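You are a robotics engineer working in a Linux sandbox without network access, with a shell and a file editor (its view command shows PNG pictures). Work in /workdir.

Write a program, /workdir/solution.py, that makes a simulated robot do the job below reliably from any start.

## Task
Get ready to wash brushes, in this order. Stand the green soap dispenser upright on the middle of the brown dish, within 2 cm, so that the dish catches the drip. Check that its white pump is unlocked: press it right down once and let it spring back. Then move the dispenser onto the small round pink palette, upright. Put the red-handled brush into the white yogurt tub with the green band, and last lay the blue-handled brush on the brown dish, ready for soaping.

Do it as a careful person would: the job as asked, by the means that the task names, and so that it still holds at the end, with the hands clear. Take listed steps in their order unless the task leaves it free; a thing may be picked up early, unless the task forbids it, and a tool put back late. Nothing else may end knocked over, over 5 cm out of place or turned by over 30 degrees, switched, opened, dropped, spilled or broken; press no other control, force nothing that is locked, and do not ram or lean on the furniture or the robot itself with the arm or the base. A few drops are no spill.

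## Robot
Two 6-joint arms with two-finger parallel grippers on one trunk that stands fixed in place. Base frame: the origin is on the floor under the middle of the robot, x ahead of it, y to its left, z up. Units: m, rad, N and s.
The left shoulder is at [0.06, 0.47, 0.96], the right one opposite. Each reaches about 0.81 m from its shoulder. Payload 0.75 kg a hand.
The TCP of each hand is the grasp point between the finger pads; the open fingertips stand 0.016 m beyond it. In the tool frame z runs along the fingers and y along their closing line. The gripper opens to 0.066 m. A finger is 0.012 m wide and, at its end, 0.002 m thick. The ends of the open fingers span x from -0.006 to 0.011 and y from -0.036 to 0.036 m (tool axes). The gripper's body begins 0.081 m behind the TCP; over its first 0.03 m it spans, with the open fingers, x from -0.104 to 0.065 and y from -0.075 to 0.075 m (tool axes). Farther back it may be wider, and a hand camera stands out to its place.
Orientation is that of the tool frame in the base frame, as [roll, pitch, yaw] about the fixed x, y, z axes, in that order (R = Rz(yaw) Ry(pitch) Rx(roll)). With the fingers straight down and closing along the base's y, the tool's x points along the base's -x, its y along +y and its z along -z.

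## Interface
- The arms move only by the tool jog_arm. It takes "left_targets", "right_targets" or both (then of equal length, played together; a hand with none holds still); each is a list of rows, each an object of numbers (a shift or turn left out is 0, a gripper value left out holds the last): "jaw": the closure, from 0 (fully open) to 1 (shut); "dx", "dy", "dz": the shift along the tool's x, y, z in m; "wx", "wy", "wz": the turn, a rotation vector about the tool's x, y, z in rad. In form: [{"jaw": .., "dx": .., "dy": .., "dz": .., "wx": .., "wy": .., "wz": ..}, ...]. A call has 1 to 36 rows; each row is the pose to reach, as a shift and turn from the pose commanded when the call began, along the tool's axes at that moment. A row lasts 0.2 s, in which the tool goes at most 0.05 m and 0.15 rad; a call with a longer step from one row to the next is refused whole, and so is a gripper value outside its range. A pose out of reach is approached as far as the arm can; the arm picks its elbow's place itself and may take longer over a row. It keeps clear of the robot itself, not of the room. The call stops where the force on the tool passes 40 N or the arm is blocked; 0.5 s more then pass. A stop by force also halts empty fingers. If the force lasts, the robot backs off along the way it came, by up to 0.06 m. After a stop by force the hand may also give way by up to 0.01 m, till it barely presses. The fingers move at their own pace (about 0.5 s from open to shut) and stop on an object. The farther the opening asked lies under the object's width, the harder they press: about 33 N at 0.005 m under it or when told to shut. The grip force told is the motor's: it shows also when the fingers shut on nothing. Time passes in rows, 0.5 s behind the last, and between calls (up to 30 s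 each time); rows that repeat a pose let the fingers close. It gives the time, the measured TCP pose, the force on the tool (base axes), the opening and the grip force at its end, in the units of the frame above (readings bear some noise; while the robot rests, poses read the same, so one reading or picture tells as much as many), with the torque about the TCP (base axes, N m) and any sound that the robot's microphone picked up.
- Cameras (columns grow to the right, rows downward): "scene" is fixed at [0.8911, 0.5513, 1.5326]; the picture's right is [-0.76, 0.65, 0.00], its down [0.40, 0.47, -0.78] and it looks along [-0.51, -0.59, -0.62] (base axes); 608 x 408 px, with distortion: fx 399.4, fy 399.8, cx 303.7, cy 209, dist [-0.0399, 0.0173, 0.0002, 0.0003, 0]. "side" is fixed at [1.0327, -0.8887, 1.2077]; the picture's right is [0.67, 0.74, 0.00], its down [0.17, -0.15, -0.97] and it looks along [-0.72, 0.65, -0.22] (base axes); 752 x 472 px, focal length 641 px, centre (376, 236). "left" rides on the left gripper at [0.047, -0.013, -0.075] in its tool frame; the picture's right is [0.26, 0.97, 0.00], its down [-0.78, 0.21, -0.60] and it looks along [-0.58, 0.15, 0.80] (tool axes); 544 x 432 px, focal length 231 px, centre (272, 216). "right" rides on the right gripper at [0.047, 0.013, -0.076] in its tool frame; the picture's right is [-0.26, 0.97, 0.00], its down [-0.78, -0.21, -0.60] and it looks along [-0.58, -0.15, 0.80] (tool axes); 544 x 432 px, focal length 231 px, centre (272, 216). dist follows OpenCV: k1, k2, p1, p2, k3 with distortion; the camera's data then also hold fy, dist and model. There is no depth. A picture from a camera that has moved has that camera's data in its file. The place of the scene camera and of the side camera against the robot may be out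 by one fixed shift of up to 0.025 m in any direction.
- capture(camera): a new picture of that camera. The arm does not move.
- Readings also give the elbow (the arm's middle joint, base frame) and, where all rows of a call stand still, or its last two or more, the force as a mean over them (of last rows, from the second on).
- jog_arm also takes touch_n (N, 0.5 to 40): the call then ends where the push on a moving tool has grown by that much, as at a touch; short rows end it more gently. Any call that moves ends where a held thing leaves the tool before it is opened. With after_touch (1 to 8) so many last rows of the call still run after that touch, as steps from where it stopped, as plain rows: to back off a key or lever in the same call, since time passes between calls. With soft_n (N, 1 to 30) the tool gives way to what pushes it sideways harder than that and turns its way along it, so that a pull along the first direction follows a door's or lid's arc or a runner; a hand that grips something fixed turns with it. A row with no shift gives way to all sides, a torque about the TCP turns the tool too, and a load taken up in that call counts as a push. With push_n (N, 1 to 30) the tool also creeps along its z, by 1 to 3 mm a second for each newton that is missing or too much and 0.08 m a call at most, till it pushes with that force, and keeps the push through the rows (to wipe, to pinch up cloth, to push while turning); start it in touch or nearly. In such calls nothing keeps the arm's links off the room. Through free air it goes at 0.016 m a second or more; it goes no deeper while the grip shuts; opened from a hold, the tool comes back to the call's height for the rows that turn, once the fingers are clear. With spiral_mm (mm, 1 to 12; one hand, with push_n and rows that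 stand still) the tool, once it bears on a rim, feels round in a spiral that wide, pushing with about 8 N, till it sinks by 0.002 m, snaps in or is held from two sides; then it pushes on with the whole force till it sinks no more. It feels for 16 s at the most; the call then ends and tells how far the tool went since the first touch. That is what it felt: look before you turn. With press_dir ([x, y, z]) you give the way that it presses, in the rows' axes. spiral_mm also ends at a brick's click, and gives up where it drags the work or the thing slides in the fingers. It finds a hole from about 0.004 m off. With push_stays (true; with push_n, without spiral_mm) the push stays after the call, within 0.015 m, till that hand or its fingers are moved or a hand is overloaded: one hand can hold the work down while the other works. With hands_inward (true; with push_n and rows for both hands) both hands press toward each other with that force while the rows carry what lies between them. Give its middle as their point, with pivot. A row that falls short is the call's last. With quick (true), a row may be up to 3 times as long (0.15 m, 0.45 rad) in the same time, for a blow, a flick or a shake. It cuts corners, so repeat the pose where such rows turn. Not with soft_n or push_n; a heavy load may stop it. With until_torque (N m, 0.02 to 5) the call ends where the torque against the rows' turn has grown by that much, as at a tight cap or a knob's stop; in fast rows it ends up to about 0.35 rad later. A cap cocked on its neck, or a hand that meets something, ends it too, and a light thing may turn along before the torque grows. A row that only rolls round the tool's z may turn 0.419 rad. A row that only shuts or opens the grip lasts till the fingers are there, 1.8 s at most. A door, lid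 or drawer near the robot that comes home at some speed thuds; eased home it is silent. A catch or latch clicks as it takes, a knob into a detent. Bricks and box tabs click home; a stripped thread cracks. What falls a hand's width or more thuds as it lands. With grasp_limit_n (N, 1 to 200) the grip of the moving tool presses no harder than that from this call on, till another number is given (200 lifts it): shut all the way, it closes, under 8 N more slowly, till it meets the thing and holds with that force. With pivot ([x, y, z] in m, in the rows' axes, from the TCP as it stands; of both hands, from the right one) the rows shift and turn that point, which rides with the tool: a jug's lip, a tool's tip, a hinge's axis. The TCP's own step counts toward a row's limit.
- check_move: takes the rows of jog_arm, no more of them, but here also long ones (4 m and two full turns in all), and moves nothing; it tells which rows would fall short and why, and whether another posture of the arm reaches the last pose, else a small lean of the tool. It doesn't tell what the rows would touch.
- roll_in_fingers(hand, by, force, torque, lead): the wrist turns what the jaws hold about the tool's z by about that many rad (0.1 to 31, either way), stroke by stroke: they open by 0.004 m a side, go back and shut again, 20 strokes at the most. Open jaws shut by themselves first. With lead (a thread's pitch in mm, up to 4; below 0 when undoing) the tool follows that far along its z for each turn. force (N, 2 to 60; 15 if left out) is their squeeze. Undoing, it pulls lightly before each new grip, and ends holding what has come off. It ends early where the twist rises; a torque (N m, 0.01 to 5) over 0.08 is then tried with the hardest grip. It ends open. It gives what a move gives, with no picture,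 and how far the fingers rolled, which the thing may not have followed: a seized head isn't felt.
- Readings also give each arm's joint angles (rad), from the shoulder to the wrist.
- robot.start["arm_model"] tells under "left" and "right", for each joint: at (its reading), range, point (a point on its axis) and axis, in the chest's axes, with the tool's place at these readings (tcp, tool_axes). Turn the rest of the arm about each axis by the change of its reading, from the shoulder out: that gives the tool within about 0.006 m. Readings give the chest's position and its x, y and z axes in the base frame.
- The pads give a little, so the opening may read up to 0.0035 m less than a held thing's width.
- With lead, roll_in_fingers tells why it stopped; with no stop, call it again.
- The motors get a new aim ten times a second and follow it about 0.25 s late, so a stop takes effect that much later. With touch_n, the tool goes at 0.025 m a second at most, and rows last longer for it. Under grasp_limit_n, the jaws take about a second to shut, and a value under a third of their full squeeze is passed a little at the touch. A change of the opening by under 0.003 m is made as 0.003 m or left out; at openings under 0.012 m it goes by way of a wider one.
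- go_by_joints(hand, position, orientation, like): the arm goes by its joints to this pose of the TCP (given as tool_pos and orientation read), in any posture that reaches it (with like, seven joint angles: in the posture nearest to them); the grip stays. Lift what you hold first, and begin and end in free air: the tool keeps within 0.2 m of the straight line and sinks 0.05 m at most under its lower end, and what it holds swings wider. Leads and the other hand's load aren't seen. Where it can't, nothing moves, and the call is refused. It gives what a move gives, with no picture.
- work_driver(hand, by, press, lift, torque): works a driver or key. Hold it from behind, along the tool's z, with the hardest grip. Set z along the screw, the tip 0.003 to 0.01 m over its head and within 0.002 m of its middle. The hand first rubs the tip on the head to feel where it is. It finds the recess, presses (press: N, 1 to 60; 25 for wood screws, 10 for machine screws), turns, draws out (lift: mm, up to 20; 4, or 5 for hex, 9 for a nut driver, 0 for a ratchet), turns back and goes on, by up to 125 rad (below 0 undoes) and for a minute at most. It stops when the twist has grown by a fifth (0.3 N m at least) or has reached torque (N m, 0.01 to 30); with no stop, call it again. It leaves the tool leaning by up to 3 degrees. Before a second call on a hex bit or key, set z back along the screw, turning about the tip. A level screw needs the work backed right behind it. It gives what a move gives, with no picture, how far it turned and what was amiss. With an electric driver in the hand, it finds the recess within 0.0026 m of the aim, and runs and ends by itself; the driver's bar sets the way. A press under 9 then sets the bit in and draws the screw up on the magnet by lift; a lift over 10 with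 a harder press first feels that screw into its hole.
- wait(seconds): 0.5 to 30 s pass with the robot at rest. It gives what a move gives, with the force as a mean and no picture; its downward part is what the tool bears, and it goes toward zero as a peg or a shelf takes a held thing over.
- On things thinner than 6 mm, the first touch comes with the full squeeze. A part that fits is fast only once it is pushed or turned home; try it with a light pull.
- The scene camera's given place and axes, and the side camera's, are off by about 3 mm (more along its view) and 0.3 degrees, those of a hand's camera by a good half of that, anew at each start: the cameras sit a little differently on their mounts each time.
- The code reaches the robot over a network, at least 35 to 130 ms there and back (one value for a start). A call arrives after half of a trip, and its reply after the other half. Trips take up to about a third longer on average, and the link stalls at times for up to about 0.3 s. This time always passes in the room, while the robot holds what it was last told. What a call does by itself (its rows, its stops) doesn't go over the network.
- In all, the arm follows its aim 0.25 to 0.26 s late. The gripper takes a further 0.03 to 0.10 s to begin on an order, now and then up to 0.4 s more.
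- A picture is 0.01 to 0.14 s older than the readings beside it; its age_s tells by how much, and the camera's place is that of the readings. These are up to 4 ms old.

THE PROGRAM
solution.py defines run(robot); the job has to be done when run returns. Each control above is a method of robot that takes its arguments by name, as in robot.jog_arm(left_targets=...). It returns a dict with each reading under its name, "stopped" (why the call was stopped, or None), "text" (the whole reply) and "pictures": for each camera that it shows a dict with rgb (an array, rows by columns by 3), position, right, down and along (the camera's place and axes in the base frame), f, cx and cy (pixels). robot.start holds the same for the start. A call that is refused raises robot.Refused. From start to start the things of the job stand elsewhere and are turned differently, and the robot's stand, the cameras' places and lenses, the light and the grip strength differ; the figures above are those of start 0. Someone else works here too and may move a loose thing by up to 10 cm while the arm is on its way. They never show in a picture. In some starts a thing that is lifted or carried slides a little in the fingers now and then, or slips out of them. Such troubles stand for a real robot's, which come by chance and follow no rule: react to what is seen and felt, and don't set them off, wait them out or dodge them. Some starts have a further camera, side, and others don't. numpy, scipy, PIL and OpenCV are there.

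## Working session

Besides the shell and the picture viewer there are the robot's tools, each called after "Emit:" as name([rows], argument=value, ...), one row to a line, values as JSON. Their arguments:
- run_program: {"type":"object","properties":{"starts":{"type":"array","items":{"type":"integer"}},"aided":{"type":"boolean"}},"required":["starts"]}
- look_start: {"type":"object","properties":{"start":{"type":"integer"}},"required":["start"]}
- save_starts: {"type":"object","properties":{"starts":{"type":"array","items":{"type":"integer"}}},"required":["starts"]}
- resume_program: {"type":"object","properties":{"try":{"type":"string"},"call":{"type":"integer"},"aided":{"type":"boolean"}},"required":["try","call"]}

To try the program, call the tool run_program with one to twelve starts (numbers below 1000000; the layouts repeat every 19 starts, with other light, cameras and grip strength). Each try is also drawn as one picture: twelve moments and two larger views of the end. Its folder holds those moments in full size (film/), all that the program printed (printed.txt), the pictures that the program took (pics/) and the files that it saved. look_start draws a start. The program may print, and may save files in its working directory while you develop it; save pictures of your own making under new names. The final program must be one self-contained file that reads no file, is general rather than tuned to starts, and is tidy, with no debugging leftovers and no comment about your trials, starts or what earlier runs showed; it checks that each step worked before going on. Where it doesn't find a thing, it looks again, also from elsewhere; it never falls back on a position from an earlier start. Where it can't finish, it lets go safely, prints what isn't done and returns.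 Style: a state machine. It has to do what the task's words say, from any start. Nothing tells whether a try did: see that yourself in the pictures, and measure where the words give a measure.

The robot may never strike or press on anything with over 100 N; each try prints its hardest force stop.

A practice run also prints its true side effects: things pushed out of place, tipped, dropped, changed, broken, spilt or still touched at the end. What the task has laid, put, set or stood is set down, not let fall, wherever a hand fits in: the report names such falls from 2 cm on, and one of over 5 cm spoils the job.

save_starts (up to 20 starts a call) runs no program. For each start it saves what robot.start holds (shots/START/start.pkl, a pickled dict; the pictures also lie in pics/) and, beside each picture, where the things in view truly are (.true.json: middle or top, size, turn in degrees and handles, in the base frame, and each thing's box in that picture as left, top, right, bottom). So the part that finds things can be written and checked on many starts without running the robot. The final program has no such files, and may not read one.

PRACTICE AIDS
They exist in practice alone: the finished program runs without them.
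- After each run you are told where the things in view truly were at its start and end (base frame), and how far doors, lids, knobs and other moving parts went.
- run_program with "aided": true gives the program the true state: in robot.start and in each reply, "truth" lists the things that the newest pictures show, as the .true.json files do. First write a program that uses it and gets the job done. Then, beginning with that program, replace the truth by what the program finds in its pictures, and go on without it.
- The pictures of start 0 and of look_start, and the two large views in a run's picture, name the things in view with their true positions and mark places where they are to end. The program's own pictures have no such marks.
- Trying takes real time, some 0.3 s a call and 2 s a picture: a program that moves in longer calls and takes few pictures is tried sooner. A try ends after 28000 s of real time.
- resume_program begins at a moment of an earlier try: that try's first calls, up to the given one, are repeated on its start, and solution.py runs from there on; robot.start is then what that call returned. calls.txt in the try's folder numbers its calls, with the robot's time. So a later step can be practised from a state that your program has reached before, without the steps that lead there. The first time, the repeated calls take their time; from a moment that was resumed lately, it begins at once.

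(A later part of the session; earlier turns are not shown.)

```bash
cd /workdir/dev; cat parts/p1*
```

```text
"""Get ready to wash brushes.

The arms and cameras are first calibrated against the speckles of the table top. A state machine then
looks at the things, plans each move with models of them and of the arms, and checks each step's result.
Poses are 4x4 matrices in the base frame; units are m, rad and N.
"""
import collections
import contextlib
import enum
import functools
import itertools

import cv2
import numpy as np
from scipy import ndimage
from scipy.spatial.distance import cdist
from scipy.spatial.transform import Rotation

HANDS = ('left', 'right')
OTHER = {'left': 'right', 'right': 'left'}
TABLE_Z = 0.78                                  # nominal: the calibration takes up the difference
AREA = (0.2, 1.0, -0.65, 0.65)                  # x and y limits of the part of the table that is looked at
CELL = 0.01                                     # maps of the table have one entry for each of CELLS
CELLS = np.moveaxis(np.mgrid[AREA[0]:AREA[1]:CELL, AREA[2]:AREA[3]:CELL, TABLE_Z:TABLE_Z + 1][..., 0], 0, -1)
UP = np.array([0.0, 0.0, 1.0])
DEG = np.pi / 180


class Setback(Exception):
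    """A step did not work; it can be tried again after a new look."""


class ForceStop(Setback):
    """A move was stopped by the force reading."""


# ---------------------------------------------------------------- geometry

def rot_x(a):
    c, s = np.cos(a), np.sin(a)
    return np.array([[1, 0, 0], [0, c, -s], [0, s, c]])


def rot_y(a):
    c, s = np.cos(a), np.sin(a)
    return np.array([[c, 0, s], [0, 1, 0], [-s, 0, c]])


def rot_z(a):
    c, s = np.cos(a), np.sin(a)
    return np.array([[c, -s, 0], [s, c, 0], [0, 0, 1]])


def rot_of(vector):
    return cv2.Rodrigues(np.array(vector, float))[0]


def vector_of(rotation):
    return cv2.Rodrigues(np.ascontiguousarray(rotation))[0].ravel()


def pose(rotation=np.eye(3), place=(0, 0, 0)):
    out = np.eye(4)
    out[:3, :3], out[:3, 3] = rotation, place
    return out


def inverse(frame):
    return pose(frame[:3, :3].T, -frame[:3, :3].T @ frame[:3, 3])


def apply(frame, points):
    return np.asarray(points) @ frame[:3, :3].T + frame[:3, 3]


def shifted(frame, shift):
    return pose(frame[:3, :3], frame[:3, 3] + shift)


def nudged(frame, step):
    """The frame after a shift and a turn about its own origin, both in base axes."""
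    return pose(rot_of(step[3:]) @ frame[:3, :3], frame[:3, 3] + step[:3])


def gap(start, end):
    """The step that nudges one frame onto another."""
    return np.concatenate([end[:3, 3] - start[:3, 3], vector_of(end[:3, :3] @ start[:3, :3].T)])


def norm(vectors):
    return np.linalg.norm(vectors, axis=-1)


def heading(vector):
    return np.arctan2(vector[1], vector[0])


def apart(start, end, lever):
    """How far two frames differ, a turn counting by what it moves at the end of a lever."""
    return norm(gap(start, end) * np.repeat([1, lever], 3))


def around(count):
    return np.linspace(0, 2 * np.pi, count, endpoint=False)


def ramp(value, zero, one):
    return np.clip((value - zero) / (one - zero), 0, 1)


def look_up(grid, points):
    """The entries of a flat or solid map of the table at points."""
    index = np.round((points - CELLS[0, 0]) / CELL).astype(int)[..., :grid.ndim]
    return grid[tuple(np.moveaxis(np.clip(index, 0, np.array(grid.shape) - 1), -1, 0))]


def pointing(yaw, pitch, roll=0.0):
    """Tool axes with the fingers toward yaw and pitched down, the hand camera on the under side."""
    return rot_z(yaw) @ rot_y(np.pi / 2 + pitch) @ rot_z(roll)


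# ---------------------------------------------------------------- kinematics

class Kinematics:
    """One arm. Its joints: waist, upper arm from upright, elbow bend, forearm roll, wrist bend, wrist roll."""

    LOW = np.array([-3.0, -1.55, 0.12, -2.95, 0.12, -3.02])
    HIGH = np.array([3.0, 1.385, 2.8, 2.95, 2.16, 3.02])
    # Expected size of the errors: joint zeros, sag under the links' weight, shoulder place, camera mount.
    ERROR_SIZE = np.array([0.035] * 6 + [0.002] * 3 + [0.004] * 3 + [0.002] * 3 + [0.003] * 3)

    def __init__(self, model, chest):
        points = np.array(model['point'])
        self.shoulder = points[1] + chest
        self.upper, self.fore = norm(points[3] - points[1]), norm(points[5] - points[3])
        self.hand = norm(np.array(model['tcp']) - points[5])
        self.errors = np.zeros(len(self.ERROR_SIZE))

    def chain(self, q):
        """Elbow, wrist and tool frame of an ideal arm."""
        waist = rot_z(q[0])
        forearm = waist @ rot_y(q[1] + q[2])
        elbow = self.shoulder + self.upper * waist @ [np.sin(q[1]), 0, np.cos(q[1])]
        wrist = elbow + self.fore * forearm[:, 2]
        axes = forearm @ rot_z(q[3]) @ rot_y(q[4]) @ rot_z(q[5])
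        return elbow, wrist, pose(axes, wrist + self.hand * axes[:, 2])

    def ideal_joints(self, tool, flipped=False):
        """Joints of an ideal arm for a tool frame; the elbow is straight where it is out of reach."""
        wrist = tool[:3, 3] - self.hand * tool[:3, 2] - self.shoulder
        waist = heading(wrist)
        bend = np.arccos(min(1, (wrist @ wrist - self.upper ** 2 - self.fore ** 2) / (2 * self.upper * self.fore)))
        lean = (np.arctan2(np.hypot(wrist[0], wrist[1]), wrist[2])
                - np.arctan2(self.fore * np.sin(bend), self.upper + self.fore * np.cos(bend)))
        rest = (rot_z(waist) @ rot_y(lean + bend)).T @ tool[:3, :3]
        sign = -1 if flipped else 1
        return np.array([waist, lean, bend, heading(sign * rest[:, 2]), sign * np.arccos(min(1, rest[2, 2])),
                         np.arctan2(sign * rest[2, 1], -sign * rest[2, 0])])

    @staticmethod
    def loads(q):
        """Rough torques of the links' weight on shoulder, elbow and wrist."""
        s, c = np.sin(q[1] + q[2]), np.cos(q[1] + q[2])
        elbow = 4.2 * s + 0.9 * (s * np.cos(q[4]) + c * np.cos(q[3]) * np.sin(q[4]))
        return elbow + 7.0 * np.sin(q[1]), elbow, 0.9 * (s * np.cos(q[3]) * np.cos(q[4]) + c * np.sin(q[4]))

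    def _joint_errors(self, q, errors):
        out = errors[:6].copy()
        out[[1, 2, 4]] += errors[6:9] * self.loads(q)
        return out

    def tool(self, q, errors=None):
        """Where the tool truly is when the joints read q."""
        errors = self.errors if errors is None else errors
        return shifted(self.chain(q + self._joint_errors(q, errors))[2], errors[9:12])

    def joints(self, tool):
        """The joint readings that truly bring the tool to this frame."""
        q = self.ideal_joints(shifted(tool, -self.errors[9:12]))
        return q - self._joint_errors(q - self.errors[:6], self.errors) if q[2] > 0 else q

    def margins(self, q):
        """How far each joint is inside its usable range."""
        return np.minimum(q - self.LOW, self.HIGH - q)

    def track(self, tools, reserve=0.0):
        """The joints for a row of tool frames, or None if the arm cannot pass smoothly through them."""
        path = []
        for tool in tools:
            q = self.joints(tool)
            if (self.margins(q) < (reserve if path else -0.1)).any() or path and np.abs(q - path[-1]).max() > 0.5:
                return None
            path.append(q)

    def line(self, start, end, reserve=0.0):
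        step, count = gap(start, end), int(apart(start, end, 0.2) / 0.02) + 2
        return self.track((nudged(start, step * share) for share in np.linspace(0, 1, count)), reserve)

    def levers(self, q):
        """How fast the tool rises as each joint turns."""
        return (np.array([self.chain(q + d)[2][2, 3] for d in np.eye(6) * 1e-4]) - self.chain(q)[2][2, 3]) / 1e-4

    def body(self, q, width):
        """Spheres (x, y, z, radius) that enclose the arm and its hand."""
        tool, hand = self.tool(q), hand_spheres(round(width, 3))
        elbow, wrist, _ = self.chain(q + self.errors[:6])
        links = np.vstack([np.linspace(wrist, elbow, 8), np.linspace(elbow, self.shoulder, 6)[1:-1]])
        return np.vstack([np.c_[apply(tool, hand[:, :3]), hand[:, 3]], np.c_[links, np.full(len(links), 0.05)]])


OPENING = 0.066
CAMERA = np.array([0.047, 0, -0.075])
FINGERTIP = np.array([0.008, 0, 0.016])         # the corner on the camera's side, in tool axes
FINGER_END = (-0.006, 0.011)                    # the span of a fingertip in x, at its widest
# Sections of a finger from its root to its tip: z, least x, greatest x, thickness.
FINGER = np.array([(-.081, -.030, .026, .04), (-.055, -.031, .024, .03),
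                   (-.030, -.024, .018, .02), (.016, -.006, .007, .002)])


def finger_points(side, width, levels):
    sections = np.transpose([np.interp(levels, FINGER[:, 0], column) for column in FINGER.T])
    return np.array([(x, side * (width / 2 + y), z) for z, least, greatest, thickness in sections
                     for x in (least, greatest) for y in (0, thickness)])


@functools.lru_cache(None)
def hand_spheres(width):
    fingers = np.vstack([finger_points(side, width, np.linspace(-0.07, FINGERTIP[2], 9)) for side in (1, -1)])
    rail = [(x, y, -.101, .026) for x in (-.018, .018) for y in np.linspace(-.056, .056, 5)]
    housing = [(0, 0, -.145, .052), (0, 0, -.175, .05), (-.075, 0, -.115, .041)]
    camera = [(.05, y, -.086, .021) for y in (.013, -.013)]
    return np.vstack([np.c_[fingers, np.full(len(fingers), 0.002)], rail, housing, camera])


def off_table(tool, width):
    """A tool frame, raised if its fingertips would bear on the table."""
    lowest = apply(tool, hand_spheres(width)[:, :3])[:, 2].min()
    return shifted(tool, max(0, TABLE_Z + 0.0005 - lowest) * UP)
```

```bash
cd /workdir/dev; cat parts/p2*; cat parts/p3*
```

```text
# ---------------------------------------------------------------- pictures

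def colour_maps(rgb):
    """For each colour of interest, how well each pixel matches it (0 to 255)."""
    hue, sat, val = cv2.split(cv2.cvtColor(rgb / np.float32(255), cv2.COLOR_RGB2HSV))

    def tint(low, high, soft):
        return ramp(np.abs((hue - (low + high) / 2 + 180) % 360 - 180), (high - low) / 2 + soft, (high - low) / 2)

    lit = ramp(val, 0.10, 0.18)
    wood = tint(36, 60, 5) * ramp(sat, 0.15, 0.28) * ramp(val, 0.25, 0.38)
    table_hue = min(47, np.median(np.r_[hue[(wood > 0.5) & (val < 0.96)], 42]))
    maps = {
        'green': tint(90, 165, 20) * ramp(sat, 0.25, 0.42) * lit,
        'olive': tint(62, 165, 10) * ramp(sat, 0.25, 0.42) * ramp(val, 0.70, 0.58) * lit,
        'pink': tint(295, 345, 10) * ramp(sat, 0.15, 0.30) * ramp(val, 0.25, 0.35),
        'red': tint(-12, 10, 9) * ramp(sat, 0.42, 0.58) * ramp(val, 0.25, 0.35),
        'blue': tint(205, 240, 15) * ramp(sat, 0.25, 0.42) * ramp(val, 0.18, 0.28),
        'brown': tint(3, 26, 7) * ramp(sat, 0.12, 0.22) * ramp(sat, 0.82, 0.70) * ramp(val, 0.18, 0.28),
        'umber': tint(3, 42, 8) * ramp(sat, 0.32, 0.44) * ramp(val, 0.42, 0.34) * lit,
        'white': ramp(sat, 0.30, 0.18) * ramp(val, 0.30, 0.42),
        'grey': ramp(sat, 0.30, 0.18),
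        'wood': wood,
        'table': wood * tint(float(table_hue) - 3, 70, 4),
        'dull': ramp(val, 0.75, 0.62) * ramp(sat, 0.42, 0.32),
        'robot': ramp(val, 0.40, 0.30) * ramp(sat * val, 0.12, 0.07),
    }
    return {colour: cv2.convertScaleAbs(match, alpha=255) for colour, match in maps.items()}


class View:
    """A picture and the camera's pose for it (axes: right, down, along)."""

    def __init__(self, camera, picture, arm=None):
        self.camera, self.q = camera, arm and arm.q
        self.rgb = cv2.GaussianBlur(np.asarray(picture['rgb'], np.float32), (0, 0), 0.6)
        self.colours = colour_maps(self.rgb)
        self.focal = np.array([picture['f'], picture.get('fy', picture['f'])])
        self.centre = np.array([picture['cx'], picture['cy']]) - 0.5
        self.distortion = np.array(picture.get('dist', np.zeros(5)), float)
        axes = np.column_stack([picture['right'], picture['down'], picture['along']])
        self.frame = pose(Rotation.from_matrix(axes).as_matrix(), picture['position'])
        self.mount = inverse(arm.read_tool()) @ self.frame if arm else self.frame
        for side in (1, -1) if arm else ():
            finger = apply(arm.read_tool(), finger_points(side, arm.width, FINGER[:, 0]))
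            cv2.fillConvexPoly(self.colours['robot'], cv2.convexHull(self.project(finger).astype(np.int32)), 255)
        self.bare = self._bare_table()

    def mask_arms(self, bodies):
        """Count what is dull and grey within the arms' spheres as robot, too."""
        cover = np.zeros_like(self.colours['robot'])
        for *centre, radius in np.vstack(bodies):
            depth = (centre - self.frame[:3, 3]) @ self.frame[:3, 2]
            if depth > radius + 0.03:
                size = int(1.2 * radius * self.focal[0] / depth)
                cv2.circle(cover, self.project(centre).astype(int).tolist(), size, 1, -1)
        self.colours['robot'] = np.maximum(self.colours['robot'], cover * self.colours['dull'])

    def _distort(self, x, y):
        k1, k2, p1, p2, k3 = self.distortion
        r = np.minimum(x * x + y * y, 3.0)
        gain = 1 + r * (k1 + r * (k2 + r * k3))
        return np.stack([x * gain + 2 * p1 * x * y + p2 * (r + 2 * x * x),
                         y * gain + 2 * p2 * x * y + p1 * (r + 2 * y * y)], -1)

    def project(self, points):
        local = (points - self.frame[:3, 3]) @ self.frame[:3, :3]
        flat = np.clip(local[..., :2] / np.maximum(local[..., 2:], 1e-4), -8, 8)
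        if self.distortion.any():
            flat = self._distort(flat[..., 0], flat[..., 1])
        return flat * self.focal + self.centre

    def rays(self, pixels):
        """Directions of pixels in the camera's own axes."""
        seen = flat = (pixels - self.centre) / self.focal
        for _ in range(6):
            flat = flat + seen - self._distort(flat[..., 0], flat[..., 1])
        return np.concatenate([flat, np.ones_like(flat[..., :1])], -1)

    def at_height(self, rays, z):
        directions = rays @ self.frame[:3, :3].T
        return self.frame[:3, 3] + directions * (z - self.frame[2, 3]) / np.minimum(directions[..., 2:], -1e-4)

    def shows(self, pixels):
        rows, columns = self.rgb.shape[:2]
        return ((pixels > 1) & (pixels < [columns - 2, rows - 2])).all(-1)

    @staticmethod
    def sample(image, pixels):
        """The image's values at a two-dimensional array of pixels."""
        return cv2.remap(image, pixels.astype(np.float32), None, cv2.INTER_LINEAR, borderMode=cv2.BORDER_REPLICATE)

    def match(self, colour, pixels):
        """How well pixels match a colour, from 0 to 1."""
        return self.sample(self.colours[colour], pixels) / np.float32(255)

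    def _bare_table(self):
        """A mask of the pixels that show the table top, speckles included."""
        bare = cv2.blur(np.minimum(self.colours['table'], ~self.colours['robot']), (5, 5)) > 0.6 * 255
        return cv2.morphologyEx(bare.astype(np.uint8), cv2.MORPH_CLOSE, np.ones((5, 5), np.uint8))

    def archive(self):
        """Keep only what the calibration needs."""
        self.rgb, self.colours = cv2.convertScaleAbs(self.rgb), None


# ---------------------------------------------------------------- calibration

Texture = collections.namedtuple('Texture', 'detail valid frame')


class Calibration:
    """Finds the errors of the arms and cameras that make all pictures of the table top agree."""

    CELL = 0.002
    PATCH = 14
    MOST_VIEWS = 12
    SCENE_ERROR_SIZE = np.array([0.015] * 3 + [0.004] * 3)
    HEIGHT_ERROR_SIZE = 0.01
    PLAY = np.array([0.0004] * 3 + [0.0007] * 3)        # what the arm's model may miss in a single picture

    def __init__(self, kinematics):
        self.kinematics = kinematics
        self.scene_error = np.zeros(6)
        self.views, self.textures, self.plays, self.ties = [], [], [], []
        x, y = np.meshgrid(np.arange(*AREA[:2], self.CELL), np.arange(*AREA[2:], self.CELL), indexing='ij')
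        self.grid = np.dstack([x, y, np.full_like(x, TABLE_Z)])
        size = len(Kinematics.ERROR_SIZE)
        self.slots = {'scene': slice(0, 6), 'left': slice(6, 6 + size), 'right': slice(6 + size, 6 + 2 * size)}
        spread = np.diag(np.r_[self.SCENE_ERROR_SIZE, Kinematics.ERROR_SIZE, Kinematics.ERROR_SIZE] ** 2)
        heights = [2, 6 + 11, 6 + size + 11]
        spread[np.ix_(heights, heights)] += self.HEIGHT_ERROR_SIZE ** 2
        self.prior = np.linalg.inv(spread)

    def _errors(self, camera):
        return self.scene_error if camera == 'scene' else self.kinematics[camera].errors

    def camera_frame(self, view, errors=None):
        errors = self._errors(view.camera) if errors is None else errors
        if view.camera == 'scene':
            return nudged(view.mount, errors)
        return self.kinematics[view.camera].tool(view.q, errors) @ nudged(view.mount, errors[12:])

    def count(self, camera):
        return sum(view.camera == camera for view in self.views)

    def place(self, view, learn):
        """Set a picture's true pose. Pictures from a new posture of an arm also refine the calibration."""
        same = [old for old in self.views if old.camera == view.camera]
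        if same and view.camera == 'scene':
            view.frame = same[0].frame
        elif learn and len(same) < self.MOST_VIEWS and all(np.abs(old.q - view.q).max() > 0.15 for old in same):
            self.add(view)
        else:
            view.frame = self.camera_frame(view)

    def _texture(self, view):
        """The fine pattern of the table from above, where it is valid, and the camera's pose that was used."""
        pixels = view.project(self.grid)
        offset = self.grid - view.frame[:3, 3]
        footprint = (offset @ view.frame[:3, 2]) ** 2 / view.focal[0] / (view.frame[2, 3] - TABLE_Z)
        bare = view.sample(cv2.erode(view.bare, np.ones((5, 5), np.uint8)), pixels) > 0
        valid = (bare & view.shows(pixels) & (footprint < 0.008)).astype(np.float32)
        image = np.log(view.sample(view.rgb + np.float32(40), pixels)) * valid[..., None]
        fine, coarse = (cv2.GaussianBlur(image, (0, 0), s) / (cv2.GaussianBlur(valid, (0, 0), s)[..., None] + 1e-4)
                        for s in (0.7, 3.0))
        detail = (fine - coarse) * valid[..., None]
        power, axes = np.linalg.eigh(detail.reshape(-1, 3).T @ detail.reshape(-1, 3) / (valid.sum() + 1))
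        detail = detail @ (axes / np.sqrt(power + 0.02 * power.max() + 1e-8) @ axes.T)
        return Texture(np.tanh(detail / 2).astype(np.float16), valid > 0, view.frame)

    def _old_texture(self, index):
        if norm(gap(self.textures[index].frame, self.views[index].frame)) > 0.002:
            self.textures[index] = self._texture(self.views[index])
        return self.textures[index]

    def _rays(self, frame, cells):
        """Directions of cells of a texture in the camera's own axes."""
        local = apply(inverse(frame), self.grid[0, 0] + np.c_[cells[:, ::-1] * self.CELL, np.zeros(len(cells))])
        return local / local[:, 2:]

    def _match(self, new, old, reach):
        """Pairs of rays that meet the same spot of the table."""
        half, rim = self.PATCH, self.PATCH + reach
        cover = np.minimum(*(cv2.blur(np.float32(texture.valid), (2 * half + 1,) * 2) for texture in (new, old)))
        padded = cv2.copyMakeBorder(np.float32(old.detail), rim, rim, rim, rim, cv2.BORDER_CONSTANT)
        energy = np.sqrt(cv2.blur((padded ** 2).sum(2), (2 * half + 1,) * 2) + 0.04) * (2 * half + 1)
        cells = (np.argwhere(cover[half:-half:half, half:-half:half] > 0.65) + 1) * half
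        here, there = [], []
        for i, j in cells[::len(cells) // 200 + 1]:
            patch = np.float32(new.detail[i - half:i + half + 1, j - half:j + half + 1])
            score = cv2.matchTemplate(padded[i:i + 2 * rim + 1, j:j + 2 * rim + 1], patch, cv2.TM_CCORR)
            score /= energy[i + half:, j + half:][:2 * reach + 1, :2 * reach + 1] * (np.linalg.norm(patch) + 1e-6)
            a, b = np.unravel_index(score.argmax(), score.shape)
            if score[a, b] > 0.3 and 0 < a < 2 * reach and 0 < b < 2 * reach:
                peak = [0.5 * (s[0] - s[2]) / (s[0] + s[2] - 2 * s[1] - 1e-9)
                        for s in (score[a, b - 1:b + 2], score[a - 1:a + 2, b])]
                here.append((j, i))
                there.append((j + b - reach + peak[0], i + a - reach + peak[1]))
        if len(here) < 14:
            return None
        here, there = np.float32(here), np.float32(there)
        good = cv2.findHomography(here, there, cv2.RANSAC, 0.7 + reach / 40)[1].ravel() > 0
        if good.sum() < max(14, 0.25 * len(here)):
            return None
        return [self._rays(texture.frame, cells[good]) for texture, cells in ((new, here), (old, there))]

    def add(self, view):
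        """Tie a picture to the earlier ones and fit all errors anew. Tells whether it could be tied."""
        view.frame = self.camera_frame(view)
        index, settled = len(self.views), len(self.ties)
        reaches = (45, 6, 4) if self.count(view.camera) == 0 else (20, 4) if self.count(view.camera) < 4 else (5,)
        self.views.append(view)
        self.plays.append(np.zeros(6))
        for reach in reaches:
            texture = self._texture(view)
            overlaps = [(texture.valid & old.valid).sum() for old in self.textures]
            matches = [(k, self._match(texture, self._old_texture(k), reach)) for k in np.argsort(overlaps)[::-1][:4]]
            ties = [(index, rays[0], k, rays[1]) for k, rays in matches if rays]
            if not ties:
                break
            self.ties[settled:] = ties
            self._solve()
        if ties or index == 0:
            self.textures.append(texture)
            return True
        del self.views[index:], self.plays[index:], self.ties[settled:]
        self._solve()
        view.frame = self.camera_frame(view)
        return False

    def _spots(self, index, rays):
        """Where rays meet the table, how that changes with the camera's pose, and how uncertain it is."""
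        view = self.views[index]
        spots = view.at_height(rays, TABLE_Z)
        arm = spots - view.frame[:3, 3]
        flatten = np.eye(3)[:2] - arm[:, :2, None] / arm[:, 2, None, None] * UP
        change = np.concatenate([flatten, np.cross(arm[:, None], flatten)], -1)
        per_pixel = flatten @ view.frame[:3, :2] * (arm @ view.frame[:3, 2] / view.focal[0])[:, None, None]
        return spots[:, :2], change, per_pixel @ per_pixel.transpose(0, 2, 1) * 0.3 ** 2 + np.eye(2) * 0.0002 ** 2

    def _solve(self):
        shared, count = len(self.prior), len(self.views)
        prior = np.diag(np.r_[np.zeros(shared), np.tile(self.PLAY ** -2.0, count)])
        prior[:shared, :shared] = self.prior
        for tolerance in (300, 30, 3, 2):
            to_poses = np.hstack([np.zeros((6 * count, shared)), np.eye(6 * count)])
            for k, view in enumerate(self.views):
                errors, frame = self._errors(view.camera), self.camera_frame(view)
                to_poses[6 * k:6 * k + 6, self.slots[view.camera]] = np.transpose(
                    [gap(frame, self.camera_frame(view, errors + d)) / 1e-3 for d in np.eye(len(errors)) * 1e-3])
            normal, pull = np.zeros((6 * count, 6 * count)), np.zeros(6 * count)
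            for a, rays_a, b, rays_b in self.ties:
                spots_a, change_a, spread_a = self._spots(a, rays_a)
                spots_b, change_b, spread_b = self._spots(b, rays_b)
                whiten = np.linalg.inv(np.linalg.cholesky(spread_a + spread_b))
                miss = (whiten @ (spots_a - spots_b)[..., None])[..., 0]
                weight = (1 + (norm(miss) / tolerance) ** 2) ** -0.5
                rows = (whiten @ np.concatenate([change_a, -change_b], -1) * weight[:, None, None]).reshape(-1, 12)
                at = np.r_[6 * a:6 * a + 6, 6 * b:6 * b + 6]
                normal[np.ix_(at, at)] += rows.T @ rows
                pull[at] += rows.T @ (miss * weight[:, None]).ravel()
            state = np.concatenate([self._errors(camera) for camera in self.slots] + self.plays)
            state -= np.linalg.solve(to_poses.T @ normal @ to_poses + prior, to_poses.T @ pull + prior @ state)
            for camera, slot in self.slots.items():
                self._errors(camera)[:] = state[slot]
            self.plays = list(state[shared:].reshape(-1, 6))
            for view, play in zip(self.views, self.plays):
                view.frame = nudged(self.camera_frame(view), play)


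# ---------------------------------------------------------------- moving the arms

class Link:
    """The robot's controls and its latest readings."""

    def __init__(self, robot):
        self.robot, self.readings = robot, dict(robot.start)

    def call(self, control, **arguments):
        reply = getattr(self.robot, control)(**arguments)
        self.readings.update(reply)
        return reply


class Arm:
    """Drives one arm along paths of joint readings, leading each joint by what friction and sag take."""

    MAX_ROWS = 36
    LEARNING_RATE = np.array([0.2, 0.5, 0.4, 0.15, 0.3, 0.15])
    SHOULDER_LEADS = (-0.0038, -0.002)                              # further lead for each N m of the links' weight
    STIFFNESS = np.array([200, 195, 420, 70, 100, 50])              # N m for each rad of lead

    def __init__(self, link, hand):
        self.link, self.hand = link, hand
        self.kinematics = Kinematics(link.readings['arm_model'][hand], link.readings['chest position'])
        self.command, self.command_known = self.read_tool(), False
        # How far the command has to lead each joint when it moves down (first row) or up its range.
        self.leads = np.array([[-2.5, -11, -15, -2.5, -5, -3], [2.5, 10, 2, 2, 1.5, 3]]) / 1000
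        self.rising = np.ones(6, int)
        self.load = 0.0                                             # the upward force that the tool is to exert
        self.side = np.sign(self.kinematics.shoulder[1])
        self.rest = np.array([-0.3 * self.side, -0.3, 1.6, 0, 1.5, 0])

    def reading(self, name):
        return self.link.readings[f'{self.hand}_{name}']

    def read_tool(self):
        return pose(Rotation.from_euler('xyz', self.reading('orientation')).as_matrix(), self.reading('tool_pos'))

    @property
    def q(self):
        return self.kinematics.ideal_joints(self.read_tool(), self.reading('joint angles')[5] < 0)

    @property
    def tool(self):
        return self.kinematics.tool(self.q)

    @property
    def width(self):
        return self.reading('grip_width')

    def body(self):
        return self.kinematics.body(self.q, self.width)

    def send(self, commands, widths=()):
        """Jog through commanded tool frames, split into as many rows and calls as they need.

        widths are the openings of the fingers in the first rows; the last one stays.
        """
        jaws = [{'jaw': float(np.clip(1 - width / OPENING, 0, 1))} for width in widths] or [{}]
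        frames = [self.command]
        for command in commands:
            last = frames[-1]
            step = gap(last, command)
            count = int(max(norm(step[:3]) / 0.048, norm(step[3:]) / 0.135)) + 1
            frames += [nudged(last, step * k / count) for k in range(1, count)] + [command]
        del frames[0]
        while frames:
            steps = [gap(np.eye(4), inverse(self.command) @ frame) for frame in frames[:self.MAX_ROWS]]
            rows = [dict(zip(('dx', 'dy', 'dz', 'wx', 'wy', 'wz'), step.tolist()), **jaws[min(k, len(jaws) - 1)])
                    for k, step in enumerate(itertools.takewhile(lambda s: norm(s[3:]) < 1.5, steps))]
            reply = self.link.call('jog_arm', **{f'{self.hand}_targets': rows})
            self.command, frames, jaws = frames[len(rows) - 1], frames[len(rows):], jaws[-1:]
            if reply['stopped'] or 'out of reach' in reply['text']:
                self.command, self.command_known = self.read_tool(), False
                reason = reply['stopped'] or 'out of reach'
                raise (ForceStop if 'force on the tool' in reason else Setback)(reason)

    def _command_for(self, q):
        lead = self.leads[self.rising, range(6)] + self.load * self.kinematics.levers(q) / self.STIFFNESS
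        lead[1] += self.SHOULDER_LEADS[self.rising[1]] * self.kinematics.loads(q)[0]
        return self.kinematics.chain(q + lead)[2]

    def synchronise(self):
        """Give the arm an absolute command for where it is, so that later relative ones are exact."""
        command = self._command_for(self.q)
        self.link.call('go_by_joints', hand=self.hand, position=command[:3, 3].tolist(),
                       orientation=Rotation.from_matrix(command[:3, :3]).as_euler('xyz').tolist(),
                       like=list(self.reading('joint angles')))
        self.command, self.command_known = command, True

    def follow(self, path, pace=0.03, learn=True, width=None):
        """Move through joint readings, at most at pace (m a row). Only moves in free air may learn the leads.

        With the elbow nearly straight, friction alone reads as a large force and may stop the arm:
        it then goes on, as long as it gets further.
        """
        for attempts_left in reversed(range(10)):
            before = self.q
            try:
                self._glide(path, pace, width)
                break
            except ForceStop:
                if not attempts_left or self.q[2] > 1.2 or np.abs(self.q - before).max() < 0.003:
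                    raise
                path, pace = path[min(norm(path - self.q).argmin() + 1, len(path) - 1):], min(pace, 0.02)
        if learn:
            self.leads[self.rising, range(6)] += np.clip(path[-1] - self.q, -0.012, 0.012) * self.LEARNING_RATE
            self.leads.sort(axis=0)

    def _glide(self, path, pace, width):
        if not self.command_known:
            self.synchronise()
        start = self.q
        path = np.vstack([start, path])
        frames = [self.kinematics.chain(q)[2] for q in path]
        steps = np.array([gap(a, b) for a, b in zip(frames, frames[1:])])
        lengths = np.max([norm(steps[:, :3]), 0.25 * norm(steps[:, 3:]), 0.15 * np.abs(np.diff(path, axis=0)).max(1),
                          0.5 * np.abs(np.diff(path[:, 2])) * ramp(path[1:, 2], 1.3, 0.9)], 0)
        covered = np.r_[0, np.cumsum(lengths + 1e-6)]
        for count in range(2, 1000):
            speeds = np.minimum(1, np.minimum(np.arange(count) + 0.7, np.arange(count)[::-1] + 0.4) / 3)
            if speeds.sum() * pace >= covered[-1]:
                break
        rows = np.transpose([np.interp(np.cumsum(speeds) / speeds.sum() * covered[-1], covered, q) for q in path.T])
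        commands, turning_point = [], start
        for q in rows:
            self.rising = np.where(np.abs(q - turning_point) > 0.001, q > turning_point, self.rising)
            turning_point = np.where(self.rising, np.maximum(q, turning_point), np.minimum(q, turning_point))
            commands.append(self._command_for(q))
        self.send(commands, [] if width is None else [width])

    def line(self, tool, pace=0.012, **options):
        """Move the tool straight to a frame."""
        path = self.kinematics.line(self.tool, tool)
        if path is None:
            raise Setback(f'the {self.hand} arm has no straight way')
        self.follow(path[1:], pace, **options)

    def settle(self, tool, tolerance=0.0015, **options):
        """Move straight to a frame, and correct what is left sideways."""
        self.line(tool, **options)
        for _ in range(3):
            miss = gap(self.tool, tool)
            if norm(miss[:2]) < tolerance and abs(miss[2]) < 2 * tolerance and norm(miss[3:]) < 8 * tolerance:
                return
            self.line(tool)

    def bear_down(self, tool, force):
        """Go on downward toward a frame with a force. The joints keep the leads of the way down."""
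        self.load = -force
        self.send([self._command_for(self.kinematics.joints(tool))] * 2)

    def ease_off(self):
        """Rise a little while the fingertips bear on something: there they would jam as they shut."""
        for _ in range(4):
            if self.reading('ft_force')[2] > 11:
                self.line(shifted(self.tool, 0.0012 * UP), learn=False)

    def grip(self, width, squeeze=False):
        """Bring the fingers gently to an opening, and then shut them hard if they are to squeeze."""
        steps = np.linspace(self.width, width, int(abs(width - self.width) / 0.008) + 2)
        widths = [*steps[1:]] + [0 if squeeze else width] * 3
        self.send([self.command] * len(widths), widths)
```

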